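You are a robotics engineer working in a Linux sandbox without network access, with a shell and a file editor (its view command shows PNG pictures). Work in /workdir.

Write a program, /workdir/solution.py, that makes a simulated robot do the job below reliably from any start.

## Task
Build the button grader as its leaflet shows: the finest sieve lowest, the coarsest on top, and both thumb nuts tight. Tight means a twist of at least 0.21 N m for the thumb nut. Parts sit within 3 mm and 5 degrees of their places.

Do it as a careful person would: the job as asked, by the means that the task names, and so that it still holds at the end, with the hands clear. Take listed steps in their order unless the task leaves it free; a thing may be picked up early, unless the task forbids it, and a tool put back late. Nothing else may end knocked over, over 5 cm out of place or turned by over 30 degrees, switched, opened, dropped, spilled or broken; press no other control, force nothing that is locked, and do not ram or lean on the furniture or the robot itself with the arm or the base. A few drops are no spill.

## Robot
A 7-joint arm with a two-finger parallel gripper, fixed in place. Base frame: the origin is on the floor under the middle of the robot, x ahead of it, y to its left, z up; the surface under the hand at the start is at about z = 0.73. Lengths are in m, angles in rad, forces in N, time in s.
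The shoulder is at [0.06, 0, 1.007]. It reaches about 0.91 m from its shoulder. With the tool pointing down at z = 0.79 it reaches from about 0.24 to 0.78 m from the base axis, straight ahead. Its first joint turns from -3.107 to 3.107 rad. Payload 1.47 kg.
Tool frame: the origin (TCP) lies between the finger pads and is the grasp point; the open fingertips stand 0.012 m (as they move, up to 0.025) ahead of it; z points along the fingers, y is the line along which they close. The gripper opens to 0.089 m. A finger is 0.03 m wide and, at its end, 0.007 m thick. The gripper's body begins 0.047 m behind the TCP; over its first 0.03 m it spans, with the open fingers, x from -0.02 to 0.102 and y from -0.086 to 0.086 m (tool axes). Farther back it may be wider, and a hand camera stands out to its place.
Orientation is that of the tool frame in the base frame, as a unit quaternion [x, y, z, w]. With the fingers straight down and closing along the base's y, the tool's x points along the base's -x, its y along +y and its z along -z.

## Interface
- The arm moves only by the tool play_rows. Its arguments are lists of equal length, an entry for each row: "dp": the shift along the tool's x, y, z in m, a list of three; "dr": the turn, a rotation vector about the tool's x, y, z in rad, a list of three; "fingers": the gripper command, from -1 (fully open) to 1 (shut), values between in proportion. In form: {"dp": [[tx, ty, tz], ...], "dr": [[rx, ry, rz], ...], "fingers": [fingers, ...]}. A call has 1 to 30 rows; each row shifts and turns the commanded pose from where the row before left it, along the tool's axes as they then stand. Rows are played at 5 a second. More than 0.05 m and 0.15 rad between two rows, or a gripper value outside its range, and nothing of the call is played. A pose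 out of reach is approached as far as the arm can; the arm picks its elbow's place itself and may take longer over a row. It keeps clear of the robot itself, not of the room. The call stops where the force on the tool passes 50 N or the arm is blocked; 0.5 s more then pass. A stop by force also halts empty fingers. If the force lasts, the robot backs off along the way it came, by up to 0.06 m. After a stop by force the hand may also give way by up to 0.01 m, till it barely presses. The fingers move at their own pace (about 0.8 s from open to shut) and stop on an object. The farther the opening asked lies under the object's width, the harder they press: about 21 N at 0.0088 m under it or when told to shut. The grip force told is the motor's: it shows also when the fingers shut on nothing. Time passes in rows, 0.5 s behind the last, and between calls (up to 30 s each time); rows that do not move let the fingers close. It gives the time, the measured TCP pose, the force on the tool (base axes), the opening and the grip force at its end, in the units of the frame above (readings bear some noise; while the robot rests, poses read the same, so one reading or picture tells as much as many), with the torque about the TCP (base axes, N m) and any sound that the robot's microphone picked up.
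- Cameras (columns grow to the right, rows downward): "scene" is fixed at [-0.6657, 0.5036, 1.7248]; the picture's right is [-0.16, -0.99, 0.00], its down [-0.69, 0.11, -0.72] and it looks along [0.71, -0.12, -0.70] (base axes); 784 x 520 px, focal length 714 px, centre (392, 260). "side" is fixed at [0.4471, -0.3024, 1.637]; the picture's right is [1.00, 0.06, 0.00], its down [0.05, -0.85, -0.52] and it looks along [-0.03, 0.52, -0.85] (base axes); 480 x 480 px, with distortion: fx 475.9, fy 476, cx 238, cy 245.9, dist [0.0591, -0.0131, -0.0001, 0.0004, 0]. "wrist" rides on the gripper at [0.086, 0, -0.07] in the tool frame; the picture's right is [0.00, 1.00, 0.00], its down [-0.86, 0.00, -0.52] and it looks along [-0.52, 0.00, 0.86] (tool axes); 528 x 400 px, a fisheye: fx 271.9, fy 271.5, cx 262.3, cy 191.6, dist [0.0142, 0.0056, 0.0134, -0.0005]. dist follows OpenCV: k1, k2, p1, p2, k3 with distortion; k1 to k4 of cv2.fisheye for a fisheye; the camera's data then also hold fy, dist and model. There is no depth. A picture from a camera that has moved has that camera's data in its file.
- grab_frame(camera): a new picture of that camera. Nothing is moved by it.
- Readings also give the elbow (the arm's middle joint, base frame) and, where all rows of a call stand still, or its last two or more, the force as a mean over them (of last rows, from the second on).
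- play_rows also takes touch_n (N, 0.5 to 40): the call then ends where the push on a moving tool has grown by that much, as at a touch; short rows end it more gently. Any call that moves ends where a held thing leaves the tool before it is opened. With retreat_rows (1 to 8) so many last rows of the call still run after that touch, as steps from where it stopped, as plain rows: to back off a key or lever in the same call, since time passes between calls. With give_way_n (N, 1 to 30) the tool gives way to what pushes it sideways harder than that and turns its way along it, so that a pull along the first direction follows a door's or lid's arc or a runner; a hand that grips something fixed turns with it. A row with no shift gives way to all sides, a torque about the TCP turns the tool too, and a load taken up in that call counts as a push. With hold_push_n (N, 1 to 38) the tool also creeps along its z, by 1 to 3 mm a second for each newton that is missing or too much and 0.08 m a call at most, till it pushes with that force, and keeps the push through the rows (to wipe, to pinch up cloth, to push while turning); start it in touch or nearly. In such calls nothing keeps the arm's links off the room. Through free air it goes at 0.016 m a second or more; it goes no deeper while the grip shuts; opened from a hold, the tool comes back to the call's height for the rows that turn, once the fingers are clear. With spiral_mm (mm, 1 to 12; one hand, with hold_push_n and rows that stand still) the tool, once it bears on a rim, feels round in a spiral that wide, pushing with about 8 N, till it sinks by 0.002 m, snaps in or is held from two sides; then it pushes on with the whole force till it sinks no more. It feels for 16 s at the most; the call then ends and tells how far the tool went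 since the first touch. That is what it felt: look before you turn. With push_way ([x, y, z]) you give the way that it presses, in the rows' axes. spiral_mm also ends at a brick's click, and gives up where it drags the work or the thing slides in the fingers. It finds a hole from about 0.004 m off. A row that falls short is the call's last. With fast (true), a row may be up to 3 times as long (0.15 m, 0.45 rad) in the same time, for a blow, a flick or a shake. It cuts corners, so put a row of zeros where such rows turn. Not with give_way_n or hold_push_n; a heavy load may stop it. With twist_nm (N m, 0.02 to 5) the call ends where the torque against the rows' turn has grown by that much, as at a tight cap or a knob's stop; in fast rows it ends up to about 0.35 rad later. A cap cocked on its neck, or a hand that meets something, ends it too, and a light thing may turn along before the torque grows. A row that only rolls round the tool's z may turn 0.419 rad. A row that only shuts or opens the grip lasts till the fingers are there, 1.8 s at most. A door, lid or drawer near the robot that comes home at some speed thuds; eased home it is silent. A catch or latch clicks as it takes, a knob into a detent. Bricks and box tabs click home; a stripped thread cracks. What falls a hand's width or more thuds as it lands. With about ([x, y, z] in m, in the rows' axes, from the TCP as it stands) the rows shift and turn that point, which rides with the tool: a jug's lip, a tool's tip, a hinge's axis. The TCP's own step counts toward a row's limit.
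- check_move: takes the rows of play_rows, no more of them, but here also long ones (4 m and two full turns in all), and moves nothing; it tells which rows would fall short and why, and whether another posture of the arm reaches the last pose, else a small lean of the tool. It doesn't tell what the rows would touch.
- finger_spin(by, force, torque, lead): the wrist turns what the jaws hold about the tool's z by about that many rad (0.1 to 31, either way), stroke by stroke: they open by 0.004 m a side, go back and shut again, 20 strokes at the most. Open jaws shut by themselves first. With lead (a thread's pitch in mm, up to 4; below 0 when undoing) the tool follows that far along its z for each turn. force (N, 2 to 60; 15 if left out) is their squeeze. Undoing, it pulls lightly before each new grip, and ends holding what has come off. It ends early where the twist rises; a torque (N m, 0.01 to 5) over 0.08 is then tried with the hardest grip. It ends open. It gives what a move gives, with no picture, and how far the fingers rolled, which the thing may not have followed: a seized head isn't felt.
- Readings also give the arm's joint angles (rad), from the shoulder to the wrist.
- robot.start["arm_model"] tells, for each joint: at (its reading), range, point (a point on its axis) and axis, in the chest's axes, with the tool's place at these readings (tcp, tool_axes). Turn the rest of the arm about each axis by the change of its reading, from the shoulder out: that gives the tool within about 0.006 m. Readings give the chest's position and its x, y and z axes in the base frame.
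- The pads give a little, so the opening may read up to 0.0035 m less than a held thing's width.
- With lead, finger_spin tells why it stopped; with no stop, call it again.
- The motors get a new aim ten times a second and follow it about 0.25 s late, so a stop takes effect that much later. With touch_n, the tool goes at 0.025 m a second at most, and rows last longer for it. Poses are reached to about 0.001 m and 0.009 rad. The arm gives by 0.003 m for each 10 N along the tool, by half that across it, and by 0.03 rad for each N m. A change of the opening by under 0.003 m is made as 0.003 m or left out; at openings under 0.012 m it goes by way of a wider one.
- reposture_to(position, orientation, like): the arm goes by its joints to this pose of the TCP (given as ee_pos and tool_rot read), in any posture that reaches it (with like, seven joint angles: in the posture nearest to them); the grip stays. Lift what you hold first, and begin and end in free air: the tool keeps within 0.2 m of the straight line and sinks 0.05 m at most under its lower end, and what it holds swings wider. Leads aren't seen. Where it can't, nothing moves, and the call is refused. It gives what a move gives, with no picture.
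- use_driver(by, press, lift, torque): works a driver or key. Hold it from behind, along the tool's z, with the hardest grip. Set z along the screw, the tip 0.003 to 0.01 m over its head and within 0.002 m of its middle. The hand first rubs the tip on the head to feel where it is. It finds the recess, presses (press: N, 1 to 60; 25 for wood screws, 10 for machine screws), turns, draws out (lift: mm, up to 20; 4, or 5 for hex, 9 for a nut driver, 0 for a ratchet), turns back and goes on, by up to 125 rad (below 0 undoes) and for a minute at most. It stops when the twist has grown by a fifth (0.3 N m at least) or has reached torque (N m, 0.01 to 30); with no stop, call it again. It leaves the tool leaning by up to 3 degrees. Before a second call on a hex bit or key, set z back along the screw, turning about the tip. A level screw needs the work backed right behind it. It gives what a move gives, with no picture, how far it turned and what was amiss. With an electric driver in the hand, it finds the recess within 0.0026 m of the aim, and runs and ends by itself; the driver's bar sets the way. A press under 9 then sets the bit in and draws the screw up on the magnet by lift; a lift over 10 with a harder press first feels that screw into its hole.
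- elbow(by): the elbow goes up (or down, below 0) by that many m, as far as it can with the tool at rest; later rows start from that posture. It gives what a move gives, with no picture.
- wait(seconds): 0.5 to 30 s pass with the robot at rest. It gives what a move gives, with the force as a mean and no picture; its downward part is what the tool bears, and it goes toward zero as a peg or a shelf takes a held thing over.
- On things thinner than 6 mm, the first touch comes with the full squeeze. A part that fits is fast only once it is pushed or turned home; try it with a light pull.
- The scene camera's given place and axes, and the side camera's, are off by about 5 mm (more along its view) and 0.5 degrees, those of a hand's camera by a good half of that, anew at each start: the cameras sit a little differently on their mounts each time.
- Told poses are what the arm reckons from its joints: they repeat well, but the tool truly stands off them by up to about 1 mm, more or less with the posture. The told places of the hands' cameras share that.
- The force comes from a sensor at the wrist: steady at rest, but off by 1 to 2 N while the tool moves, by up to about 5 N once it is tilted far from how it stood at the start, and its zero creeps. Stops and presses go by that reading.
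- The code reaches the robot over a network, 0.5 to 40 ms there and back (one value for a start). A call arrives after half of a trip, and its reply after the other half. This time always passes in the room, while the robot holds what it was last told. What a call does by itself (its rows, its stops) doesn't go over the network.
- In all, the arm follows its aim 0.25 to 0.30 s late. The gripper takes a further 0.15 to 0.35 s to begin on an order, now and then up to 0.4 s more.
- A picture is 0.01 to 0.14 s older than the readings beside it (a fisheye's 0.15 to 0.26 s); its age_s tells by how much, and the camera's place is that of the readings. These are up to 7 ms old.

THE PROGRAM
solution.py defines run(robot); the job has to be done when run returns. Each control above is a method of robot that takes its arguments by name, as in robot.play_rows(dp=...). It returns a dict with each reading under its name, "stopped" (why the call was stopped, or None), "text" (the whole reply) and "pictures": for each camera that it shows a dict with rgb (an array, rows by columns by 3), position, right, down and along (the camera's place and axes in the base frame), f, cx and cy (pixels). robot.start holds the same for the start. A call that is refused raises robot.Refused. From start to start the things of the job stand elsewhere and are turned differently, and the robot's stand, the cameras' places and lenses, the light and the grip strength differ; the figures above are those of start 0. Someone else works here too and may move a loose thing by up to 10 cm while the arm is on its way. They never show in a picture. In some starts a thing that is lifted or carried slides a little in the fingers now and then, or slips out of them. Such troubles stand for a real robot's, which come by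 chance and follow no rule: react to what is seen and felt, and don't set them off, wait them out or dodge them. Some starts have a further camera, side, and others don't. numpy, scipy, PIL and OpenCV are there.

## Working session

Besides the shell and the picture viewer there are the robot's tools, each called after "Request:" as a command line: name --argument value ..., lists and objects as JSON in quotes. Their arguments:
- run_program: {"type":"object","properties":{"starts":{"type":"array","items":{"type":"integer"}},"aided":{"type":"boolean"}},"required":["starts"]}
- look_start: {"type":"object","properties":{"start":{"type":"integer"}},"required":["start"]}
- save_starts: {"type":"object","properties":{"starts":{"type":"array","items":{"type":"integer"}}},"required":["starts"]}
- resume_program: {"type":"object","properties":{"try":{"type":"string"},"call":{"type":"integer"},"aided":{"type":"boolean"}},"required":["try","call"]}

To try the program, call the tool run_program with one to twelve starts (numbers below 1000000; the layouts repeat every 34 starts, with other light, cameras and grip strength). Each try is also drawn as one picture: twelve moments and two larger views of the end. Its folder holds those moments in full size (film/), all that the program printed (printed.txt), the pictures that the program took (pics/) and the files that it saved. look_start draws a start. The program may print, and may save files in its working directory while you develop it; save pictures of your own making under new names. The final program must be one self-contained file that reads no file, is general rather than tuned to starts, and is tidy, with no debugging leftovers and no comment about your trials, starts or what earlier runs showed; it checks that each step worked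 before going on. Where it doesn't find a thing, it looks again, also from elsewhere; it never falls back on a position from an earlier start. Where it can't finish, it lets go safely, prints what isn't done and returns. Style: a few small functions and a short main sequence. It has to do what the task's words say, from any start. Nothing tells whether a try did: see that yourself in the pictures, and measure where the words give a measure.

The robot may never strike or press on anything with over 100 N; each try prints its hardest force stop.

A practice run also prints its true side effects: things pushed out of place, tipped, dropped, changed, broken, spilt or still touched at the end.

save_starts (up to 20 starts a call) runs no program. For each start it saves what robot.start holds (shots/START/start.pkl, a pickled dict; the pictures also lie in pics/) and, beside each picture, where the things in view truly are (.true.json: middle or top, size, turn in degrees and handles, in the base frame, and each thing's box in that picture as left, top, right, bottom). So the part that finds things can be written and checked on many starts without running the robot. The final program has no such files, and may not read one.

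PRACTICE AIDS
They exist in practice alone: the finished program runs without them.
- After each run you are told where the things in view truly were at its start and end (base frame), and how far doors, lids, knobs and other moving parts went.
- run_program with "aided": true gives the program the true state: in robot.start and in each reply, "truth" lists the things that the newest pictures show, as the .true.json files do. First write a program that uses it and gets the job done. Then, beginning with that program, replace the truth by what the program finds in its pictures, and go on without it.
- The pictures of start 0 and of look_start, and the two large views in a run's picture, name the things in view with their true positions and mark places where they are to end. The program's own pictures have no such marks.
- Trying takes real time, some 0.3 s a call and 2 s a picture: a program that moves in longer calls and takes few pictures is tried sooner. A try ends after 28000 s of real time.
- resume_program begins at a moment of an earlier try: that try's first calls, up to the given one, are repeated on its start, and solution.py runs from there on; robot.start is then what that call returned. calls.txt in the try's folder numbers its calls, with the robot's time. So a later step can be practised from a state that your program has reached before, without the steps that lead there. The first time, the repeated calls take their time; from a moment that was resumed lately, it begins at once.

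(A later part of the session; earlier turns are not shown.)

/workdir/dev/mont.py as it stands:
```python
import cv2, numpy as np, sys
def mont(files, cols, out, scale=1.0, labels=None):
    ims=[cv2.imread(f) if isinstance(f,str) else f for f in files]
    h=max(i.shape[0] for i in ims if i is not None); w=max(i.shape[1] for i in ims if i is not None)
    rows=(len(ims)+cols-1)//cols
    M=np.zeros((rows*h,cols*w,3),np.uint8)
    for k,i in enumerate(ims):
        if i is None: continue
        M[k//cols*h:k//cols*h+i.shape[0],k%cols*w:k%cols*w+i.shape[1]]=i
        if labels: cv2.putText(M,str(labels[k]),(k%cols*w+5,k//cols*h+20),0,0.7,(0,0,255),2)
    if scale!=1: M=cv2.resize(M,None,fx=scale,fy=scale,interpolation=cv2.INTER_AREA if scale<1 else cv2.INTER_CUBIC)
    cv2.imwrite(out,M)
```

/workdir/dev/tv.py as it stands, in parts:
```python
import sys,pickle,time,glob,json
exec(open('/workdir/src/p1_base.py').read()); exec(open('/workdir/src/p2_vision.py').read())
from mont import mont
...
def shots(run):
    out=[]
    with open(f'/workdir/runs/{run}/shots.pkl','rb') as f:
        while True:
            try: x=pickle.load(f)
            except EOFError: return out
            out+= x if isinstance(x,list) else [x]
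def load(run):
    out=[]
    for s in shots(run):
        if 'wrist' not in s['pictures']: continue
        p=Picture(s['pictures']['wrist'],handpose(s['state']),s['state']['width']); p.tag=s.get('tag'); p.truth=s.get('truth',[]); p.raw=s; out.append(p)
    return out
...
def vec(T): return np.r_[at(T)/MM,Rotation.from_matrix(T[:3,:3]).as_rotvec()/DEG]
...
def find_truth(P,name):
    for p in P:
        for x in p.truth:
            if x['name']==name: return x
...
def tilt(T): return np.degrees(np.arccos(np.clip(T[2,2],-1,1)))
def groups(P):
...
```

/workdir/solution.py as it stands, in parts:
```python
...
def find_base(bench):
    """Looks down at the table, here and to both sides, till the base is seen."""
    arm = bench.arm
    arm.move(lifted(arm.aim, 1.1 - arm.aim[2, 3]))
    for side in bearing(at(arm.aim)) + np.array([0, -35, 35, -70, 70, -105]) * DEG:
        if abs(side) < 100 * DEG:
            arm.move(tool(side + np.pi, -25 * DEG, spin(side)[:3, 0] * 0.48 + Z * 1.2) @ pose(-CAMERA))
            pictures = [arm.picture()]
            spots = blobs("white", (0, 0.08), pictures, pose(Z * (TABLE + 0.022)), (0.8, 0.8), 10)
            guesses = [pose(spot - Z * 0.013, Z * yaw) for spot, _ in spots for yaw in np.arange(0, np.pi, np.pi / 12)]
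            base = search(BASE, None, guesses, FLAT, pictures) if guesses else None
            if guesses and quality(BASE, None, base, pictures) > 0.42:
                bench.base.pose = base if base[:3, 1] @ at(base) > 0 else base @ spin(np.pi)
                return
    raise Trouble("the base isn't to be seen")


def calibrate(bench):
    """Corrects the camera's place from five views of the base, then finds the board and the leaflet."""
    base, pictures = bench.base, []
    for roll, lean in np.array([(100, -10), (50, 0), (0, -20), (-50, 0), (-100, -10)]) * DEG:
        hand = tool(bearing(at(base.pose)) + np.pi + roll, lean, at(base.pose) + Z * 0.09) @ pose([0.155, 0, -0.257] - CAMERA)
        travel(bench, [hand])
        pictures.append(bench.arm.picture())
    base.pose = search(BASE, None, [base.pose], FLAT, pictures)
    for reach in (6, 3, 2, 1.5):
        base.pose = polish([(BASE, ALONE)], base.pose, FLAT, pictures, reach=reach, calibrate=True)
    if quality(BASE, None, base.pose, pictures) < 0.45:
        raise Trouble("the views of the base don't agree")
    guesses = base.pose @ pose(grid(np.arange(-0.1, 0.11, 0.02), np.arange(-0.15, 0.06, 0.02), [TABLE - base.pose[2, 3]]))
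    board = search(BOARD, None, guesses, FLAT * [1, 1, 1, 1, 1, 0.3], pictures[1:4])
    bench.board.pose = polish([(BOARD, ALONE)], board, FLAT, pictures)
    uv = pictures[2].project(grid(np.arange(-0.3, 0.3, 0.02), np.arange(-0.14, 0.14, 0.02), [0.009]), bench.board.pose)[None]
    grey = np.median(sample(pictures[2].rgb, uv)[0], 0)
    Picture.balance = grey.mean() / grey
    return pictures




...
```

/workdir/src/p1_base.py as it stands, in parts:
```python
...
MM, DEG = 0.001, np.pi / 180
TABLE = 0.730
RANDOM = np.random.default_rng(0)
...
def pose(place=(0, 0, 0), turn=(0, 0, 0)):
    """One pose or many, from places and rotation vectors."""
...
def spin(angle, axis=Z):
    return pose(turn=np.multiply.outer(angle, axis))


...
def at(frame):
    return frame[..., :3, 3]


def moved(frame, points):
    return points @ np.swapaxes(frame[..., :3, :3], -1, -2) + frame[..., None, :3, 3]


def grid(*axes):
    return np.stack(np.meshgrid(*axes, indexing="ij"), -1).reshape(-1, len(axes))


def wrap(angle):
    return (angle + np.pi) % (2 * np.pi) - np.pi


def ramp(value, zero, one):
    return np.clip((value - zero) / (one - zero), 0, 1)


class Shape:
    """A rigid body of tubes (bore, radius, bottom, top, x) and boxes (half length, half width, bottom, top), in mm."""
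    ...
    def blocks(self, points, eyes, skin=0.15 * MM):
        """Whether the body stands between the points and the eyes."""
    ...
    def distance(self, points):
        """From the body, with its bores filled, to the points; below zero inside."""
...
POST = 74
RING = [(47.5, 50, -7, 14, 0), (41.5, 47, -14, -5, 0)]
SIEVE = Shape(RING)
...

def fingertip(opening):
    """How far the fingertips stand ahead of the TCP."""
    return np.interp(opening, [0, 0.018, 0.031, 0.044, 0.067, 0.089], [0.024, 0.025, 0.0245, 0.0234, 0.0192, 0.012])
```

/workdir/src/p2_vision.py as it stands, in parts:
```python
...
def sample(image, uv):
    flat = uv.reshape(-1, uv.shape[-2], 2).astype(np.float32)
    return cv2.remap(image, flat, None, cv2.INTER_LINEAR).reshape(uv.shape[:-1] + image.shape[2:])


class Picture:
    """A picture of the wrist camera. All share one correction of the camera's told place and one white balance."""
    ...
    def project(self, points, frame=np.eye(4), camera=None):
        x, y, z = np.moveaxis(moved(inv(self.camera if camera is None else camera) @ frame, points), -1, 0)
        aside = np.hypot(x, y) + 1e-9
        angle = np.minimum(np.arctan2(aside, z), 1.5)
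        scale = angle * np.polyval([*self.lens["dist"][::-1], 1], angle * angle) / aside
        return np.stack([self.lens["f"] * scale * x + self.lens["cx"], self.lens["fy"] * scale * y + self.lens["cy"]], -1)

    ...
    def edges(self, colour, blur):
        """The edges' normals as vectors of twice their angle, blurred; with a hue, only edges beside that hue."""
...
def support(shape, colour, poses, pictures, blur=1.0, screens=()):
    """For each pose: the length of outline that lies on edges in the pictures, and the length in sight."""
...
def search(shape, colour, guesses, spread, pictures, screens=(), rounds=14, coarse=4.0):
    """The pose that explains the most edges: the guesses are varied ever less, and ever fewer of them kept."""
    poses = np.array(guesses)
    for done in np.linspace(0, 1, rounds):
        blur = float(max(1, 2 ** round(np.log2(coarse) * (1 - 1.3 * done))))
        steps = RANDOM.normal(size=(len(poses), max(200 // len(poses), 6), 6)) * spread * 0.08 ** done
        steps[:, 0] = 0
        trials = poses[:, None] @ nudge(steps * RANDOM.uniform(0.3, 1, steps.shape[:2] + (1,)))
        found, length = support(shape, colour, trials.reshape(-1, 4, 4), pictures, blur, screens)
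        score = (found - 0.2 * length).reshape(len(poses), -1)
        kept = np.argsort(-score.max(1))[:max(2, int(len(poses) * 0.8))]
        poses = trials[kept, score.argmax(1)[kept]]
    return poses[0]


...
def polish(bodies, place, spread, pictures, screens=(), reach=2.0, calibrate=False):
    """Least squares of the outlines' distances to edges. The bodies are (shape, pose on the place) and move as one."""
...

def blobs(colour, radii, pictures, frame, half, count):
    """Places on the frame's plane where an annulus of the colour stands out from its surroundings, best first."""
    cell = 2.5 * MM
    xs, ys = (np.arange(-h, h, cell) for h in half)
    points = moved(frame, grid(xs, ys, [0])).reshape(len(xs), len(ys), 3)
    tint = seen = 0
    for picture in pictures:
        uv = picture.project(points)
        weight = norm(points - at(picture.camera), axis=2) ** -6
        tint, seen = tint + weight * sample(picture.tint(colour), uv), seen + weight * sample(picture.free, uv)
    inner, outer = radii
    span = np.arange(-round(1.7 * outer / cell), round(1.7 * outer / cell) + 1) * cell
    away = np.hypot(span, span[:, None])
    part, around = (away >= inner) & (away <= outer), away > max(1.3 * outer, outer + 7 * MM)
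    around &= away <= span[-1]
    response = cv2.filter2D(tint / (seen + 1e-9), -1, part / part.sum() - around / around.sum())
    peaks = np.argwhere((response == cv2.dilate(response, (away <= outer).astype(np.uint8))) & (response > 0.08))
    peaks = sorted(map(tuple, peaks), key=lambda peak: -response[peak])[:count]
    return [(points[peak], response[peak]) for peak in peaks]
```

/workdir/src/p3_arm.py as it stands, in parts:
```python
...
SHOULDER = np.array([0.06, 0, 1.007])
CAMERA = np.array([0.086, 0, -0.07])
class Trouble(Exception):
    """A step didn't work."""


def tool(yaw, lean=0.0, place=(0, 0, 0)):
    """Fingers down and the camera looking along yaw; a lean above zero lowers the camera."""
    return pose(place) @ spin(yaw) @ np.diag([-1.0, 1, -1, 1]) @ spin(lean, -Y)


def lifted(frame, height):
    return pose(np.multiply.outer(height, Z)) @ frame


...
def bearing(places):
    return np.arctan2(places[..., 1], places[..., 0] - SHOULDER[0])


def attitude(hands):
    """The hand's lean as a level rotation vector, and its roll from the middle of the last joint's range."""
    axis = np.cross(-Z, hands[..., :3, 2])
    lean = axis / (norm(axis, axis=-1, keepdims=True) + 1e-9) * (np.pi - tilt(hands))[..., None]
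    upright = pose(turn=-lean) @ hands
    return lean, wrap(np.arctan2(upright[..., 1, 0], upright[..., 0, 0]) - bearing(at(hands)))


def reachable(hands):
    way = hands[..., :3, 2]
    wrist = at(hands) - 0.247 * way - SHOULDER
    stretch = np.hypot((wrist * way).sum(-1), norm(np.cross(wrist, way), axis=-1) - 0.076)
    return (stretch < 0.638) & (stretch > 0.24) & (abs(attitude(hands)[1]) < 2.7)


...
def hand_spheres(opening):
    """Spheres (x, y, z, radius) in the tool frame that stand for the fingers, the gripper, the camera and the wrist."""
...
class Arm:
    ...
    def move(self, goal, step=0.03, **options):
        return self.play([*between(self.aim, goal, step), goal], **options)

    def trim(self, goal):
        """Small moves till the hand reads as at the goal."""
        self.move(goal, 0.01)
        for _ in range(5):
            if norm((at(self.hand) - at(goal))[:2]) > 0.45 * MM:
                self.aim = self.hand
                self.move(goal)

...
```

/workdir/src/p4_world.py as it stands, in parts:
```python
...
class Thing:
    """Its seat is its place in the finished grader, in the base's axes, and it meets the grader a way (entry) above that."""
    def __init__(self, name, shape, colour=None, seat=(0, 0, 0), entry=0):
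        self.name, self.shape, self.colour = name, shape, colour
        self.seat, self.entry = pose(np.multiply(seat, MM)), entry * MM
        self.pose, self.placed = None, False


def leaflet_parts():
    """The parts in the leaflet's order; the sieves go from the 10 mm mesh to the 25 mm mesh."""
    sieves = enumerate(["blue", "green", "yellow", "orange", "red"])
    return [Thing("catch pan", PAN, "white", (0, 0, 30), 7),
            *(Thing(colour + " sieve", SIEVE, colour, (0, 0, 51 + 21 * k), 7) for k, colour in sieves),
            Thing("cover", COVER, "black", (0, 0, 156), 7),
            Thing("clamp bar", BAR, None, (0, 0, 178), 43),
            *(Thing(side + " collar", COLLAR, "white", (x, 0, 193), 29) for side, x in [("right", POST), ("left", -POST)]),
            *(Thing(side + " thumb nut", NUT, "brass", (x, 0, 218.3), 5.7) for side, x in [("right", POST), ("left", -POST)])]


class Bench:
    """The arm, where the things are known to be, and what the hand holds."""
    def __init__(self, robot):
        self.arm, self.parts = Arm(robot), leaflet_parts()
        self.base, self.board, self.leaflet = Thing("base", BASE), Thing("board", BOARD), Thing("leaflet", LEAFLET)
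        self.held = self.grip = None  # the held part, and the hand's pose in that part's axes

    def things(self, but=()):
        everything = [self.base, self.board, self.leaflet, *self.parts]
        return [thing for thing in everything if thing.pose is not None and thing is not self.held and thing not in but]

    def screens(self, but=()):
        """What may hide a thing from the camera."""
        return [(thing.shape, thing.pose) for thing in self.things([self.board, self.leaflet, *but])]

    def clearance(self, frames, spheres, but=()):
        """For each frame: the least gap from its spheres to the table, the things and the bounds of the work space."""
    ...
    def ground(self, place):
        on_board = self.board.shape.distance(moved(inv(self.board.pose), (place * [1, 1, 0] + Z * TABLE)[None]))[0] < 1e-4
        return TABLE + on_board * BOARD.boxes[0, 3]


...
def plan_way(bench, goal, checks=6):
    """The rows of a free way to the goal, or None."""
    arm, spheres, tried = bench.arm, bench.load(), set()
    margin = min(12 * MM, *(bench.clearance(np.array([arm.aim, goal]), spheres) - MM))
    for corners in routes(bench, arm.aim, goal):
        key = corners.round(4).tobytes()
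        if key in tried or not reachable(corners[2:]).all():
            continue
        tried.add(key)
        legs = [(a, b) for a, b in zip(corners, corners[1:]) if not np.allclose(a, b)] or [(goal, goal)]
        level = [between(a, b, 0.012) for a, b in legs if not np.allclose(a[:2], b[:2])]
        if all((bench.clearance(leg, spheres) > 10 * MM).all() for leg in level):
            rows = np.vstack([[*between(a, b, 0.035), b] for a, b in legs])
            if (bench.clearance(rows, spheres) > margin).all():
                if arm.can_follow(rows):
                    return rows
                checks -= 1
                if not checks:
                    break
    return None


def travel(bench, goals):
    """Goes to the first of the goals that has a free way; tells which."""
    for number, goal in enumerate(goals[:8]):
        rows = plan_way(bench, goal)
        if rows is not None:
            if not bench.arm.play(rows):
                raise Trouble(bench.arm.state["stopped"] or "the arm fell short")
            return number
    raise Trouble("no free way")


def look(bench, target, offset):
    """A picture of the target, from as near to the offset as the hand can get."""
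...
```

```bash
cd /workdir/src; python - <<'E'
s=open('p1_base.py').read()
a=s.index('RING = ['); b=s.index('def fingertip')
s=s[:a]+'''RING = [(47.7, 50, -7, 14, 0), (41.6, 47.2, -14, -6, 0)]
SIEVE = Shape(RING)
PAN = Shape(RING + [(0, 46, -13, -12, 0)])
COVER = Shape([(0, 50, -7, -3.7, 0), (0, 47.2, -14, -7, 0), (0, 15.5, -3.7, 13.6, 0)])
BAR = Shape([(0, 4.4, 6.9, 7, x) for x in (-POST, POST)], [(90, 13, -7, 7)])
COLLAR = Shape([(4.6, 11, -8, 8, 0)])
NUT = Shape([(0, 14.6, -4.3, 9.2, 0), (4.4, 7.5, -10, -4.3, 0)])
BASE = Shape([(48, 53, 13.3, 20.3, 0)] + [(0, 7.5, 13.3, 171, x) for x in (-POST, POST)]
             + [(0, 4, 171, 214, x) for x in (-POST, POST)], [(95, 62.5, 0, 13.3)])
BOARD = Shape(boxes=[(420, 160, 0, 9)])
LEAFLET = Shape(boxes=[(210, 1, 6, 306)])
REST = Shape(boxes=[(7, 22, -19, -7)])


'''+s[b:]
open('p1_base.py','w').write(s)
s=open('p2_vision.py').read()
a=s.index('def blobs')
s=s[:a]+'''def blobs(colour, radii, pictures, frame, half, screens=()):
    """Places on the frame's plane where an annulus of the colour stands out from its surroundings, with their contrast."""
    cell = 2.5 * MM
    xs, ys = (np.arange(-h, h, cell) for h in half)
    points = moved(frame, grid(xs, ys, [0])).reshape(len(xs), len(ys), 3)
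    total = seen = 0
    for picture in pictures:
        uv, eye = picture.project(points), at(picture.camera)
        tint, weight = sample(picture.tint(colour), uv), norm(points - eye, axis=2) ** -4
        lit = tint > 0.02
        for shape, place in screens:
            local = moved(inv(place), points[lit])
            weight[lit] *= ~shape.blocks(local, at(inv(place) @ picture.camera)) & (shape.distance(local) > 3 * MM)
        total, seen = total + weight * tint, seen + weight * sample(picture.free, uv)
    inner, outer = radii
    span = np.arange(-round(1.7 * outer / cell) - 1, round(1.7 * outer / cell) + 2) * cell
    away = np.hypot(span, span[:, None])
    part, around = (away >= inner) & (away <= outer), (away > max(1.3 * outer, outer + 6 * MM)) & (away <= span[-1])
    contrast = cv2.filter2D(total / (seen + 1e-9), -1, part / part.sum() - around / around.sum())
    peaks = (contrast == cv2.dilate(contrast, (away <= 1.5 * outer).astype(np.uint8))) & (contrast > 0.08)
    return sorted(zip(contrast[peaks], points[peaks]), key=lambda peak: -peak[0])


def quality(shape, colour, place, pictures, screens=()):
    """The share of the outline that lies on edges."""
    found, length = support(shape, colour, place[None], pictures, 1.0, screens)
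    return found[0] / max(length[0], 40)


def mesh_turn(place, pictures):
    """By how much a sieve's wires are turned from the axes of its pose, within 45 degrees."""
    span = np.arange(-38, 38, 0.5) * MM
    points, angles, energy = grid(span, span, [-12 * MM]), np.arange(0, 180, 0.5) * DEG, 0
    for picture in pictures:
        uv = picture.project(points, place).reshape(len(span), len(span), 2)
        grey = sample(picture.rgb, uv).mean(2)
        wires = np.clip(grey - cv2.GaussianBlur(grey, (0, 0), 4), -25, 25) * sample(picture.free, uv)
        seen = (norm(points[:, :2], axis=1) < 38 * MM) & ~SIEVE.blocks(points, at(inv(place) @ picture.camera))
        strips = (np.stack([np.cos(angles), np.sin(angles)], 1) @ points[seen, :2].T / 0.0007 + 60).astype(int)
        energy = energy + np.array([(np.bincount(strip, wires.ravel()[seen]) ** 2).sum() for strip in strips])
    energy = energy.reshape(2, -1).sum(0)
    return wrap(4 * angles[np.argmax(sum(np.roll(energy, shift) for shift in range(-3, 4)))]) / 4


def label_turn(place, colour, pictures, screens):
    """The quarter turn that brings the -y axis of a sieve's pose to its label, or None while that is unseen."""
    angle, z = grid(np.linspace(-14, 14, 9) * DEG, np.linspace(0, 7, 4) * MM).T
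    patch, pale = np.stack([0.05 * np.sin(angle), -0.05 * np.cos(angle), z], 1), np.zeros(4)
    for quarter, picture in itertools.product(range(4), pictures):
        side = place @ spin(quarter * np.pi / 2)
        way, uv = at(inv(side) @ picture.camera) + 0.05 * Y, picture.project(patch, side)[None]
        seen = sample(picture.free, uv)[0] > 0.5
        for shape, where in screens:
            seen &= ~shape.blocks(moved(inv(where) @ side, patch), at(inv(where) @ picture.camera))
        if -way[1] > 0.2 * norm(way) and seen.mean() > 0.6:
            pale[quarter] = max(pale[quarter], 1 - sample(picture.tint(colour), uv)[0, seen].mean())
    return np.argmax(pale) * np.pi / 2 if pale.max() > 0.65 else None


'''
s=s.replace('''    poses = np.array(guesses)
    for done''','''    poses = np.array(guesses)
    if len(poses) > 300:
        batches = [support(shape, colour, batch, pictures, coarse, screens) for batch in np.array_split(poses, len(poses) // 300)]
        poses = poses[np.argsort(np.concatenate([0.2 * length - found for found, length in batches]))[:150]]
    for done''')
open('p2_vision.py','w').write(s)
s=open('p4_world.py').read()
s=s.replace('(x, 0, 218.3), 5.7)','(x, 0, 211), 13)')
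s=s.replace('''        self.held = self.grip''','''        self.rests = [Thing("rest", REST), Thing("rest", REST)]  # the bar waits on them
        self.held = self.grip''').replace("self.leaflet, *self.parts]","self.leaflet, *self.rests, *self.parts]")
s=s.replace('''        return [(thing.shape, thing.pose) for thing in self.things([self.board, self.leaflet, *but])]''',
'''        screens = [(thing.shape, thing.pose) for thing in self.things([self.board, *self.rests, *but])]
        return screens + [(self.held.shape, self.arm.hand @ inv(self.grip))] if self.held and self.held not in but else screens''')
s=s.replace("    for number, goal in enumerate(goals[:8]):","    for number, goal in enumerate(goals[:12]):")
s=s.replace("    margin = min(12 * MM,","    margin = min(9 * MM,")
open('p4_world.py','w').write(s)
E
cat > p5_find.py <<'E'
# ---------------------------------------------------------------- finding things

ALONE = np.eye(4)
FLAT = np.array([15 * MM, 15 * MM, 0, 0, 0, 8 * DEG])  # how far a thing that lies flat may be off
BLOB = {SIEVE: (0.04, 0.052), PAN: (0, 0.05), COVER: (0, 0.05), COLLAR: (0, 0.011), NUT: (0, 0.015)}
CLEAR = {SIEVE: 0.25, PAN: 0.35, COVER: 0.35, BAR: 0.35, COLLAR: 0.35, NUT: 0.27, BASE: 0.35}  # least quality of a true match


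def around(place, far, step, turns):
    """Poses on a level grid round the place."""
    span = np.arange(-far, far + step / 2, step)
    x, y, turn = grid(span, span, turns).T
    return place @ pose(np.stack([x, y, 0 * x], 1), np.outer(turn, Z))


def level(place):
    """The pose, turned upright."""
    return pose(at(place), Z * np.arctan2(place[1, 0] - place[0, 1], place[0, 0] + place[1, 1]))


def find_base(bench):
    """Looks down at the table, here and to both sides, till the base is seen."""
    arm = bench.arm
    arm.move(lifted(arm.aim, 1.1 - arm.aim[2, 3]))
    for side in bearing(at(arm.aim)) + np.array([0, -35, 35, -70, 70, -105]) * DEG:
        if abs(side) < 100 * DEG:
            arm.move(tool(side + np.pi, -25 * DEG, spin(side)[:3, 0] * 0.48 + Z * 1.2) @ pose(-CAMERA))
            pictures = [arm.picture()]
            spots = blobs("white", (0, 0.08), pictures, pose(Z * (TABLE + 0.022)), (0.8, 0.8))[:10]
            guesses = [pose(spot - Z * 0.013, Z * yaw) for _, spot in spots for yaw in np.arange(0, np.pi, np.pi / 12)]
            base = search(BASE, None, guesses, FLAT, pictures) if guesses else None
            if guesses and quality(BASE, None, base, pictures) > 0.42:
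                bench.base.pose = base if base[:3, 1] @ at(base) > 0 else base @ spin(np.pi)
                return
    raise Trouble("the base isn't to be seen")


def overview(bench, stray=0.0):
    """Pictures from above the left, the middle and the right of the board; stray varies the viewpoints."""
    pictures, frame = [], bench.base.pose if bench.board.pose is None else bench.board.pose @ pose(0.05 * Y)
    for x in sorted([-0.28, 0, 0.3], key=lambda x: x * at(inv(frame) @ bench.arm.aim)[0], reverse=True):
        eye, lean = np.array([x, 0, 1.13 - frame[2, 3]]) + stray * RANDOM.uniform(-1, 1, 3) * [1, 1, 0.2], -20 * DEG - 3 * stray
        travel(bench, [frame @ tool(-np.pi / 2, lean, eye * [k, 1, 1] + (k - 1) * 0.3 * Y) @ pose(-CAMERA) for k in (1, 0.8, 0.6)])
        pictures.append(bench.arm.picture())
    return pictures


def calibrate(bench):
    """Corrects the camera's place from views all round the base, then finds the board and the leaflet."""
    base, pictures = bench.base, []
    for roll, lean in np.array([(100, -10), (50, 0), (-50, 0), (-100, -10)]) * DEG:
        hand = tool(bearing(at(base.pose)) + np.pi + roll, lean, at(base.pose) + Z * 0.09) @ pose([0.155, 0, -0.257] - CAMERA)
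        inward = (SHOULDER - at(base.pose)) * [1, 1, 0]
        travel(bench, [pose(inward * share) @ hand for share in np.arange(0, 0.4, 0.06)])
        pictures.append(bench.arm.picture())
    pictures += overview(bench)
    base.pose = search(BASE, None, [base.pose], FLAT, pictures)
    for reach in (6, 3, 2, 1.5):
        base.pose = polish([(BASE, ALONE)], base.pose, FLAT, pictures, reach=reach, calibrate=True)
    if quality(BASE, None, base.pose, pictures) < 0.45:
        raise Trouble("the views of the base don't agree")
    on_table = lifted(base.pose, TABLE - base.pose[2, 3])
    board = search(BOARD, None, around(on_table @ pose(-0.05 * Y), 0.12, 0.01, [0]), FLAT * [1, 1, 1, 1, 1, 0.3], pictures[4:])
    bench.board.pose = polish([(BOARD, ALONE)], board, FLAT, pictures)
    uv = pictures[5].project(grid(np.arange(-0.3, 0.3, 0.02), np.arange(-0.14, 0.14, 0.02), [0.009]), bench.board.pose)[None]
    grey = np.median(sample(pictures[5].rgb, uv)[0], 0)
    Picture.balance = grey.mean() / grey
    guesses = around(bench.board.pose @ pose(0.22 * Y), 0.16, 0.016, np.arange(-15, 16, 5) * DEG) @ spin(-30 * DEG, X)
    leaflet = search(LEAFLET, None, guesses, np.array([10 * MM, 10 * MM, 4 * MM, DEG, DEG, 2 * DEG]), pictures)
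    bench.leaflet.pose = leaflet if quality(LEAFLET, None, leaflet, pictures) > 0.3 else None
    return pictures[4:]


def spot_bar(bench, last, pictures):
    """The bar mirrors the room and has no colour of its own: it is sought by its edges, ever wider round its last place."""
    spread = np.array([8 * MM, 8 * MM, 6 * MM, 3 * DEG, 3 * DEG, 5 * DEG])
    low = pose(at(last) * [1, 1, 0] + Z * (TABLE + 0.022)) @ level(last) @ pose(-at(last) @ level(last)[:3, :3])
    for guesses in [last], around(low, 0.14, 0.01, np.arange(0, np.pi, np.pi / 18)):
        found = search(BAR, None, guesses, spread, pictures, bench.screens())
        if quality(BAR, None, found, pictures, bench.screens()) > 0.45:
            return found
    return None


def spot(bench, part, pictures):
    """The part's rough pose, on the table or on top of the grader, or None."""
    top = max([20 * MM] + [other.seat[2, 3] + 7 * MM for other in bench.parts if other.placed and other.shape not in (COLLAR, NUT)])
    planes = [(bench.board.pose @ pose([0, 0.06, 0.02]), (0.62, 0.27)), (lifted(bench.base.pose, top + 0.014), (0.12, 0.09))]
    spots = [spot for frame, half in planes for spot in blobs(part.colour, BLOB[part.shape], pictures, frame, half, bench.screens())]
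    spots = [(contrast / 3 ** sum(norm(place - wrong) < 0.015 for wrong in part.not_at), place) for contrast, place in spots]
    spots = sorted(spots, key=lambda spot: -spot[0])[:3]
    if part.shape in (COLLAR, NUT) or not spots:
        return pose(spots[0][1]) if spots else None
    spread = np.array([10 * MM, 10 * MM, 8 * MM, 4 * DEG, 4 * DEG, 0])
    found = search(part.shape, part.colour, [pose(place) for _, place in spots], spread, pictures, bench.screens())
    return found if quality(part.shape, part.colour, found, pictures, bench.screens()) > 0.6 * CLEAR[part.shape] else None


def survey(bench, pictures):
    """Finds the grader again, and roughly all parts that are still loose."""
    loose = [part for part in bench.parts if not part.placed]
    last = {part: part.pose for part in loose}
    for part in loose:
        part.pose = None
    find_grader(bench, pictures)
    for part in sorted(loose, key=lambda part: [SIEVE, COVER, PAN, BAR, NUT, COLLAR].index(part.shape)):
        if part.shape is BAR:
            part.pose = spot_bar(bench, bench.board.pose @ pose([0, -0.105, 0.028]) if last[part] is None else last[part], pictures)
            if part.pose is not None and bench.rests[0].pose is None:
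                bench.rests[0].pose, bench.rests[1].pose = (part.pose @ pose(side * 0.045 * X) for side in (-1, 1))
        else:
            part.pose = spot(bench, part, pictures)


def find_grader(bench, pictures):
    """Measures the base afresh, as it is loose; what is on it goes along."""
    base, placed = bench.base, [part for part in bench.parts if part.placed]
    on_studs = [part for part in placed if part.shape in (BAR, COLLAR)]
    screens = bench.screens([base])
    found = search(BASE, None, [base.pose], FLAT / 4, pictures, screens, rounds=6, coarse=2.0)
    if quality(BASE, None, found, pictures, screens) < CLEAR[BASE]:
        screens = bench.screens([base, *placed])
        found = search(BASE, None, around(base.pose, 0.11, 0.01, np.arange(-30, 31, 10) * DEG), FLAT / 2, pictures, screens)
        if quality(BASE, None, found, pictures, screens) < 0.8 * CLEAR[BASE]:
            raise Trouble("the base isn't to be seen")
    for refined in False, True:
        if refined:
            bodies = [(BASE, ALONE)] + [(part.shape, part.seat) for part in on_studs]
            found = polish(bodies, found, FLAT / 4, pictures, bench.screens([base, *on_studs]))
        for part in placed:
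            part.pose = found @ inv(base.pose) @ part.pose
        base.pose = found


def freedom(shape, shift):
    """How far a part may be off along and about its axes, when its outline may be off by the shift."""
    turn = min(shift / shape.size, 0.35)
    return np.array([shift, shift, shift, 3 * turn if shape is BAR else turn, turn, turn if shape is BAR else 0])


def measure(bench, part, pictures):
    """The part's pose from close pictures, whichever way it lies."""
    shape, screens, spread = part.shape, bench.screens([part]), freedom(part.shape, 6 * MM)
    turn, lean = grid(np.arange(12) * 30 * DEG, np.array([0, 35, 90, 180] if shape.size < 0.03 else [0, 15]) * DEG).T
    guesses = [part.pose] if shape is BAR else [part.pose, *pose(at(part.pose)) @ spin(turn) @ spin(lean, Y)]
    found = polish([(shape, ALONE)], search(shape, part.colour, guesses, spread, pictures, screens), spread, pictures, screens)
    if quality(shape, part.colour, found, pictures, screens) < CLEAR[shape]:
        part.not_at.append(at(part.pose))
        raise Trouble("it isn't where it was seen")
    if shape in (COLLAR, BAR) and found[2, 2] < 0:
        found = found @ spin(np.pi, X)
    if tilt(found) < (8 if shape is NUT else 3) * DEG:
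        found, standing = level(found), bench.ground(at(found)) - shape.points[:, 2].min()
        found[2, 3] = standing if abs(found[2, 3] - standing) < 3 * MM else found[2, 3]
        return polish([(shape, ALONE)], found, spread * [1, 1, 0, 0, 0, 1], pictures, screens)
    return found if shape is BAR else tool(np.arctan2(found[1, 2], found[0, 2]), 0, at(found)) @ tool(0) @ spin(tilt(found), Y)


def examine(bench, part):
    """Looks at the part from near and from several sides: two for a big one, more till a sieve's label shows."""
    pictures, small = [], part.shape.size < 0.03
    first = 1 if attitude(bench.arm.aim)[1] > 0 else -1
    for side in first * np.array([120, -120, 0, 180, 60, -60]) * DEG:
        offset = spin(bearing(at(part.pose)) + side)[:3, 0] * (0.1 if small else 0.14) + Z * (0.14 if small else 0.18)
        pictures.append(look(bench, at(part.pose), offset))
        if len(pictures) >= 2 + small:
            part.pose = measure(bench, part, pictures)
            if part.shape is not SIEVE:
                return
            part.pose = part.pose @ spin(mesh_turn(part.pose, pictures))
            turn = label_turn(part.pose, part.colour, pictures, bench.screens([part]))
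            if turn is not None:
                part.pose = part.pose @ spin(turn)
                return


def locate(bench, part):
    """Finds the part exactly; where it isn't at its last place, the whole table is searched again from other viewpoints."""
    for attempt in range(5):
        if attempt or part.pose is None:
            survey(bench, overview(bench, 0.02 * attempt))
        if part.pose is not None:
            try:
                return examine(bench, part)
            except Trouble as trouble:
                print(f"{part.name}: {trouble}; looking again")
    raise Lost("it isn't to be found")


E
cat > p6_handle.py <<'E'
# ---------------------------------------------------------------- taking and placing

TURNS = np.arange(24) * 15 * DEG
THREAD = 7.3 * MM  # a thumb nut's way from the start of its thread to the collar
TWIST = 0.3  # N m, where 0.21 counts as tight
WIDTH = {SIEVE: 5.4 * MM, PAN: 5.4 * MM, COVER: 31 * MM, BAR: 26 * MM, COLLAR: 22 * MM, NUT: 29.5 * MM}


def grasps(shape):
    """Grips on a part, and the hand's pose while the fingers close: a ring tips up into a hand that leans to reach it."""
    if shape in (SIEVE, PAN):
        point, choices = (0, -48.7, -2), (TURNS, [0, 180], [0, 10, 18, 26], [0], [0], [0])
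    elif shape is COVER:
        point, choices = (0, 0, 0), (TURNS, [0], [0], [0, -12, 12], [0], [0, -3])
    elif shape is BAR:
        point, choices = (0, 0, -4), ([0, np.pi], [0], [0], [0], [0, -20, 20], [0, -3])
    else:
        point, choices = (0, 0, 3 * (shape is NUT)), (TURNS, [0], [0], np.arange(-170, 180, 10), [-8, -4, 0, 4, 8], [-1, 1, 3, 5, 8])
    turn, flip, lean, pitch, aside, depth = grid(*choices).T
    tips = spin(turn) @ pose(np.multiply(point, MM))
    hand = tool(flip * DEG, pitch * DEG) @ pose(np.stack([-aside * MM, 0 * aside, depth * MM - fingertip(WIDTH[shape])], 1))
    return tips @ hand, tips @ spin(lean * DEG, X) @ hand


def pad_contact(shape, grips):
    """The share of a small part's widest flank that lies on the finger pads."""
    x, _, z = np.moveaxis(moved(inv(grips), np.outer(np.linspace(*shape.tubes[0, 2:4], 15), Z)), -1, 0)
    return ((abs(x) < 13.5 * MM) & (z < fingertip(WIDTH[shape]) - MM)).mean(-1)


def standing(shape, grips):
    """To put a part down: the hand's lean, the part's tilt at that, the TCP's height, and how far the part then falls."""
    wanted = np.arctan2(-grips[..., 2, 0], -grips[..., 2, 2])
    lean = np.clip(wanted, -60 * DEG, 25 * DEG)
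    spheres = hand_spheres(WIDTH[shape] + 0.01)
    part = -moved(tool(0, lean) @ inv(grips), shape.points)[..., 2].min(-1)
    hand = MM - (moved(tool(0, lean), spheres[:, :3])[..., 2] - spheres[:, 3]).min(-1)
    return lean, abs(wanted - lean), np.maximum(part, hand), np.maximum(hand - part, 0)


def square(part, grips):
    """Whether the part sits straight enough in the fingers to go on the grader; a nut has to spin about the tool's axis."""
    lean, aside = np.pi - tilt(grips), norm(at(grips)[..., :2], axis=-1)
    return (lean < 6 * DEG) & (aside < 3 * MM) if part.shape is NUT else lean < 15 * DEG


def seat_turns(bench, part, grip):
    """The turns about the part's axis at which the hand can put it on the grader, best first."""
    turns = np.array({SIEVE: [0], BAR: [0, np.pi]}.get(part.shape, TURNS))
    hands = bench.base.pose @ part.seat @ spin(turns) @ grip
    spheres, above = hand_spheres(WIDTH[part.shape] + 0.02), lifted(hands, part.entry + 0.02)
    room = np.minimum(bench.clearance(above, spheres, [part]), bench.clearance(lifted(hands, 0.015), spheres, [part]))
    good = reachable(hands) & reachable(above) & (room > 12 * MM) & square(part, grip)
    behind = at(inv(bench.base.pose) @ hands)[:, 1] / 0.05
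    return turns[good][np.argsort((abs(attitude(hands)[1]) / 3 + behind)[good])]


def plan_grasp(bench, part):
    """Grasps that are free and in reach, best first, as (grip, hand, opening); one that can't go on the grader stands it up."""
    shape, (grips, closing) = part.shape, grasps(part.shape)
    hands = part.pose @ closing
    if shape is COLLAR:
        grips, hands = np.vstack([grips, grips]), np.vstack([hands, part.pose @ spin(np.pi, Y) @ closing])
    contact = pad_contact(shape, grips) if shape.size < 0.03 else np.ones(len(grips))
    good = (tilt(hands) > 115 * DEG) & (contact > 0.45) & reachable(hands) & reachable(lifted(hands, 0.05))
    grips, hands, contact = grips[good], hands[good], contact[good]
    _, askew, _, fall = standing(shape, grips)
    cost = (np.pi - tilt(hands)) * 2 + abs(attitude(hands)[1]) * 0.3 - 3 * contact + askew * 5 + fall * 600
    cost += 10 * ~square(part, grips) + (np.pi - tilt(grips)) + 40 * abs(at(inv(grips))[:, 0])
    options = []
    for slack in 0.02, 0.007:
        opening = WIDTH[shape] + slack
        spheres = np.vstack([hand_spheres(opening), hand_spheres(WIDTH[shape])[:30]])
        gap = bench.clearance(hands, spheres, [part])
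        room = bench.clearance(hands @ pose(-0.015 * Z), spheres, [part])
        total = cost + 2 * ramp(gap, 3 * MM, MM) + 2 * ramp(room, 15 * MM, 3 * MM) + 1.5 * (slack < 0.01)
        options += [(total[k], grips[k], hands[k], opening) for k in np.flatnonzero((gap > 1.2 * MM) & (room > 3 * MM))]
    options = sorted(options, key=lambda option: option[0])[:100]
    if shape is SIEVE:
        options.sort(key=lambda option: not len(seat_turns(bench, part, option[1])))
    return [option[1:] for option in options]


def close_on(bench, part):
    """Goes to the part, checks that it is still there, and shuts the fingers on it."""
    arm, options = bench.arm, plan_grasp(bench, part)[:12]
    if not options:
        raise Trouble("there is no room to take it")
    arm.grip(WIDTH[part.shape] + 0.03)
    grip, hand, opening = options[travel(bench, [hand @ pose(-0.055 * Z) for _, hand, _ in options])]
    pictures, screens, spread = [arm.picture()], bench.screens([part]), np.array([2 * MM, 2 * MM, 0.5 * MM, 0, 0, 0])
    found = search(part.shape, part.colour, [part.pose], spread, pictures, screens, rounds=6, coarse=2.0)
    if quality(part.shape, part.colour, found, pictures, screens) < 0.7 * CLEAR[part.shape]:
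        raise Trouble("it has moved")
    shift = pose(at(polish([(part.shape, ALONE)], found, spread / 4, pictures, screens)) - at(part.pose))
    hand, part.pose = shift @ hand, shift @ part.pose
    arm.grip(opening)
    if not arm.move(hand @ pose(-0.025 * Z), 0.015) or not arm.move(hand, 0.005, touch_n=5):
        if norm(at(arm.hand) - at(hand)) > 3 * MM:
            raise Trouble("the fingers met something")
    missed = pose(at(arm.hand) - at(hand))
    arm.grip(0)
    bench.held, bench.grip = part, grip @ pose((inv(hand) @ missed @ hand)[:3, 3] * [1, 0, 1])
    if not holding(bench):
        raise Trouble("the fingers didn't get it")


def holding(bench):
    return bench.held is not None and bench.arm.fingers == 1 and abs(bench.arm.opening - WIDTH[bench.held.shape]) < 3.5 * MM


def measure_grip(bench, picture):
    """Where the held part sits in the fingers now."""
    part, hand = bench.held, bench.arm.hand
    if not holding(bench):
        raise Trouble("it slipped out of the fingers")
    spread = freedom(part.shape, 2 * MM)
    found = search(part.shape, part.colour, [hand @ inv(bench.grip)], spread * [1, 1, 0.3, 0.5, 0.5, 0.3], [picture], rounds=8, coarse=2.0)
    if quality(part.shape, part.colour, found, [picture]) < 0.7 * CLEAR[part.shape]:
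        raise Trouble("it sits askew in the fingers")
    found = polish([(part.shape, ALONE)], found, spread * [1, 1, 0.1, 0.3, 0.3, 0.3], [picture])
    bench.grip = inv(found) @ hand


def pick(bench, part):
    close_on(bench, part)
    arm = bench.arm
    if not arm.move(lifted(arm.aim, 0.04), 0.015):
        raise Trouble(arm.state["stopped"])
    picture = arm.picture()
    measure_grip(bench, picture)
    if part.shape is SIEVE:
        bench.grip = spin(-mesh_turn(arm.hand @ inv(bench.grip), [picture])) @ bench.grip


def let_go(bench):
    """Opens the fingers a little and draws the hand back."""
    arm, part = bench.arm, bench.held
    if part:
        part.pose, bench.held = arm.hand @ inv(bench.grip), None
        arm.grip(WIDTH[part.shape] + 0.014)
    arm.move(arm.aim @ pose(-0.015 * Z), 0.008)
    arm.move(lifted(arm.aim, 0.04), 0.02)


def set_down(bench):
    """Stands the held part on a free spot of the board, as upright as the hand can lean."""
    arm, part = bench.arm, bench.held
    lean, _, height, _ = standing(part.shape, bench.grip)
    spots = bench.board.pose @ pose(grid(np.arange(-0.36, 0.37, 0.03), np.arange(-0.09, 0.1, 0.03), [BOARD.boxes[0, 3]]))
    room = bench.clearance(lifted(spots, 0.1), np.array([[0, 0, -0.09, 0]]) + [0, 0, 0, 0], [bench.board]) if False else \
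        np.min([thing.shape.distance(moved(inv(thing.pose), at(spots) + 0.008 * Z)) for thing in bench.things([bench.board])], 0)
    spots, room = (values[room > part.shape.size + 0.015] for values in (spots, room))
    number, turn = grid(np.arange(len(spots)), TURNS).T
    number, hands = number.astype(int), tool(turn, lean)
    middle = at(hands @ inv(bench.grip)) * [1, 1, 0]
    hands = pose(at(spots)[number] - middle + Z * height) @ hands
    cost = norm(at(hands) - at(arm.aim), axis=1) * 3 + abs(attitude(hands)[1]) / 2 + 4 * ramp(room[number] - part.shape.size, 0.06, 0.015)
    cost += 10 * ramp(norm(at(hands) - SHOULDER, axis=1), 0.65, 0.75)
    good = reachable(hands) & (bench.clearance(hands, bench.load(), [bench.board]) > 8 * MM)
    hands = hands[good][np.argsort(cost[good])][::3]
    hand = hands[travel(bench, lifted(hands, 0.025))]
    arm.move(lifted(hand, -6 * MM), 0.004, touch_n=3)
    let_go(bench)
    part.pose = pose(at(part.pose))


def lower(bench, part, turn):
    """Lowers the held part onto its seat by touch; where it lands on a rim, it is tried a little to each side."""
    arm = bench.arm
    start = THREAD if part.shape is NUT else 0
    goal = lifted(bench.base.pose @ part.seat @ spin(turn) @ bench.grip, start)
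    if part.shape is NUT:
        goal = pose(at(goal) - at(tool(0) @ inv(tool(0)))) if False else goal
    ways = [spin(angle)[:3, 0] * far for far in (1.2 * MM, 2.4 * MM) for angle in np.array([0, 180, 60, 240, 120, 300]) * DEG]
    for shift in [0 * X, *ways]:
        aim = pose(level(goal @ spin(np.pi, X))[:3, :3] @ shift) @ goal
        arm.trim(lifted(aim, part.entry - start + 3 * MM))
        for push in 3, 6, 10:
            arm.move(lifted(arm.aim, aim[2, 3] - 3 * MM - arm.aim[2, 3]), 0.003, touch_n=push)
            left = arm.hand[2, 3] - goal[2, 3]
            if not holding(bench):
                raise Trouble("it slipped out of the fingers")
            if left < 2.2 * MM:
                return
            if left > part.entry - start - 4 * MM:
                break
        arm.move(lifted(arm.aim, part.entry - start + 3 * MM - left), 0.005)
    raise Trouble("it doesn't go onto its seat")


def put_on(bench, part, turn):
    """Brings the held part over its seat, from the front where it goes between the posts, and lowers it."""
    arm = bench.arm
    fronts = [0.125, 0] if part.shape in (PAN, SIEVE, COVER) else [0.03] if part.shape is BAR else [0]
    for front in fronts:
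        travel(bench, [bench.base.pose @ pose([0, -front, part.entry + 0.014]) @ part.seat @ spin(turn) @ bench.grip])
        picture = arm.picture()
        measure_grip(bench, picture)
        find_grader(bench, [picture])
    lower(bench, part, turn)


def tighten(bench):
    """Spins the held nut down till it resists with the twist asked for."""
    arm, height = bench.arm, bench.arm.hand[2, 3]
    for _ in range(8):
        arm.state = arm.robot.finger_spin(by=25, force=15, torque=TWIST, lead=1.25)
        arm.aim, arm.fingers = arm.hand, 1 - arm.opening / 0.0444
        if arm.state["stopped"] or height - arm.hand[2, 3] > THREAD + 4 * MM:
            break
    if "torque" not in (arm.state["stopped"] or ""):
        raise Trouble(arm.state["stopped"] or "it spins without getting tight")


def seated(bench, part, slack=0.0):
    """Whether the part's pose is that of its seat; it may stand higher by the slack."""
    off = inv(bench.base.pose @ part.seat) @ part.pose
    turned = abs(np.arctan2(off[1, 0], off[0, 0])) > 4 * DEG and part.shape is SIEVE
    leaning = tilt(off) > (9 if part.shape.size < 0.03 else 3) * DEG
    return norm(at(off)[:2]) < 2.5 * MM and -3 * MM < off[2, 3] < 2.5 * MM + slack and not leaning and not turned


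def confirm(bench, part):
    """One more picture, with the hand drawn back, shows whether the part has stayed on its seat."""
    pictures, screens, spread = [bench.arm.picture()], bench.screens([part]), freedom(part.shape, 2 * MM)
    found = search(part.shape, part.colour, [part.pose], spread, pictures, screens, rounds=8, coarse=2.0)
    part.pose = polish([(part.shape, ALONE)], found, spread / 2, pictures, screens)
    find_grader(bench, pictures)
    return quality(part.shape, part.colour, part.pose, pictures, screens) > 0.7 * CLEAR[part.shape] and seated(bench, part)


def recover(bench):
    """Frees the hand: a part that it still holds is put down on the board."""
    if holding(bench):
        try:
            bench.arm.move(lifted(bench.arm.aim, 0.02), 0.01)
            return set_down(bench)
        except Trouble:
            if holding(bench):
                bench.arm.move(lifted(bench.arm.aim, -0.3), 0.01, touch_n=4)
    part = bench.held
    let_go(bench)
    if part and part.shape is not BAR:
        part.pose = None


def attempt(bench, part):
    """One go at a part; tells whether it is on its seat afterwards."""
    locate(bench, part)
    if seated(bench, part, THREAD + 2 * MM if part.shape is NUT else 0):
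        if part.shape is not NUT:
            return True
        close_on(bench, part)
    else:
        pick(bench, part)
        turns = seat_turns(bench, part, bench.grip)
        if not len(turns):
            set_down(bench)
            return False
        put_on(bench, part, turns[0])
    if part.shape is NUT:
        tighten(bench)
    let_go(bench)
    return confirm(bench, part)


def install(bench, part):
    for _ in range(9):
        try:
            if attempt(bench, part):
                part.placed = True
                return
        except Trouble as trouble:
            print(f"{part.name}: {trouble}")
            recover(bench)
    raise Lost("it can't be brought to its seat")


def run(robot):
    bench = Bench(robot)
    try:
        find_base(bench)
        survey(bench, calibrate(bench))
        for part in bench.parts:
            install(bench, part)
            print(f"{part.name}: in place")
    except (Trouble, Lost) as reason:
        print(f"Stopped, as {reason}. Not done:", ", ".join(part.name for part in bench.parts if not part.placed))
    bench.arm.move(lifted(bench.arm.aim, max(1.06 - bench.arm.aim[2, 3], 0.01)))
E
python - <<'E'
import re
s=open('/workdir/src/p6_handle.py').read()
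s=s.replace('''bench.clearance(lifted(spots, 0.1), np.array([[0, 0, -0.09, 0]]) + [0, 0, 0, 0], [bench.board]) if False else \\
        np.min''','np.min')
s=s.replace('''    if part.shape is NUT:
        goal = pose(at(goal) - at(tool(0) @ inv(tool(0)))) if False else goal
''','''    if part.shape is NUT:
        upright = tool(attitude(goal)[1] + bearing(at(goal)) - np.pi)
        goal = pose(at(goal @ inv(bench.grip)) - at(upright @ inv(bench.grip))) @ upright
''')
open('/workdir/src/p6_handle.py','w').write(s)
s=open('/workdir/src/p3_arm.py').read()
s=s.replace('''    """A step didn't work."""
''','''    """A step didn't work, and may be tried again."""


class Lost(Exception):
    """The job can't be finished."""
''')
open('/workdir/src/p3_arm.py','w').write(s)
s=open('/workdir/src/p4_world.py').read()
s=s.replace("self.pose, self.placed = None, False","self.pose, self.placed, self.not_at = None, False, []")
open('/workdir/src/p4_world.py','w').write(s)
s=open('/workdir/src/p5_find.py').read()
s=s.replace("    low = pose(at(last) * [1, 1, 0] + Z * (TABLE + 0.022)) @ level(last) @ pose(-at(last) @ level(last)[:3, :3])","    low = lifted(level(last), TABLE + 0.022 - last[2, 3])")
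s=s.replace("tool(np.arctan2(found[1, 2], found[0, 2]), 0, at(found)) @ tool(0) @ spin(tilt(found), Y)","pose(at(found), Z * np.arctan2(found[1, 2], found[0, 2])) @ spin(tilt(found), Y)")
open('/workdir/src/p5_find.py','w').write(s)
E
cd ../dev; cat > tw.py <<'E'
from tv import *
_t=tilt
for f in sorted(glob.glob('/workdir/src/p[3-9]*.py')): exec(open(f).read())
class Fake:
    def __init__(s,st): s.start=st
    def check_move(s,**k): return {}
NAME={'cover':'sieve cover'}
def tname(p): return NAME.get(p.name,'spacer collar' if p.shape is COLLAR else 'thumb nut' if p.shape is NUT else p.name)
def offline(run):
    P=load(run); b=Bench(Fake(P[0].raw['state'])); pics=[p for p in P if p.tag in('cal','over','calibrate','overview')]
    if len(pics)>7 and run<'012': pics=pics[:2]+pics[3:]
    pics=pics[:7]; it=iter(pics); Picture.correction=np.eye(4)
    x=find_truth(P,'grader base'); b.base.pose=pose(np.array(x['centre'])*[1,1,0]+Z*.739,Z*x['yaw']*DEG)
    g=globals(); old=g['travel']; g['travel']=lambda *a:0; b.arm.picture=lambda:next(it)
    ov=calibrate(b); g['travel']=old
    return P,b,ov
E
cat > t6.py <<'E'
from tw import *
for run in sorted([r[14:] for r in glob.glob('/workdir/runs/01[01]_*')],key=lambda r:r[9:]):
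    if len(shots(run))<8: continue
    t=time.time(); P,b,ov=offline(run); t1=time.time(); survey(b,ov); t2=time.time()
    T=[x for p in ov for x in p.truth]; x=find_truth(P,'button grader leaflet')
    out=f"{run} {t1-t:.1f} {t2-t1:.1f} leaf {None if b.leaflet.pose is None else vec(inv(pose(np.array(x['centre'])*[1,1,0]+Z*.73,Z*x['yaw']*DEG))@b.leaflet.pose).round()[:3]} "
    for p in b.parts:
        xs=[x for x in T if x['name']==tname(p)]
        out+=' -' if p.pose is None else ' %.0f'%min([norm(at(p.pose)-x['centre'])/MM for x in xs]+[999])
    for x,pics in groups(P) if run>'011' else []:
        p=[p for p in b.parts if tname(p)==x['name']][0]
        if p.shape is SIEVE:
            F=measure(b,p,pics); F=F@spin(mesh_turn(F,pics)); k=label_turn(F,p.colour,pics,b.screens([p]))
            out+=f" {p.colour} {None if k is None else round(np.degrees(wrap(vec(F)[5]*DEG+k-x['yaw']*DEG)),1)}"
    print(out)
E
python t6.py
```

```text
010_start10 9.4 23.0 leaf [ -1. -99.   0.]  18 1 0 7 1 1 1 2 5 879 2 2
010_start13 10.6 23.5 leaf [  0. -98.  -1.]  4 1 1 6 1 0 2 2 4 4 2 3
011_start16 7.2 21.4 leaf [ -0. -98.   1.]  7 2 2 2 3 1 1 1 12 999 2 3
011_start20 9.2 20.2 leaf [ -0. -97.  -2.]  4 1 1 1 2 1 1 0 10 3 12 2 blue 0.0 green 0.4 orange 0.0
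010_start22 6.5 20.0 leaf [  1. -98.   0.]  2 1 2 3 3 1 1 1 4 259 6 2
011_start22 8.5 20.1 leaf [  1. -99.  -0.]  2 1 2 12 3 2 1 1 4 4 6 1
011_start23 7.2 16.4 leaf [ -2. -98.  -1.]  16 1 1 2 1 2 2 1 12 4 7 9 blue 0.0 green None orange None
010_start23 6.3 18.1 leaf [  -2. -100.    2.]  4 1 1 8 2 1 3 1 12 3 8 8
010_start24 8.7 18.3 leaf [   1. -100.    0.]  14 2 1 3 3 1 2 1 5 9 9 3
011_start24 6.8 17.6 leaf [  1. -99.   1.]  3 1 1 4 2 2 2 1 6 9 2 9
011_start26 7.8 16.8 leaf [  1. -98.   1.]  3 1 2 15 1 2 1 0 12 12 12 3
010_start26 6.6 16.0 leaf [  0. -99.   2.]  4 1 2 4 2 2 2 1 12 12 13 1
011_start9 7.6 22.0 leaf [ -1. -98.   1.]  3 1 2 1 2 3 3 1 4 3 9 1 blue -0.0 green None orange 0.0
```

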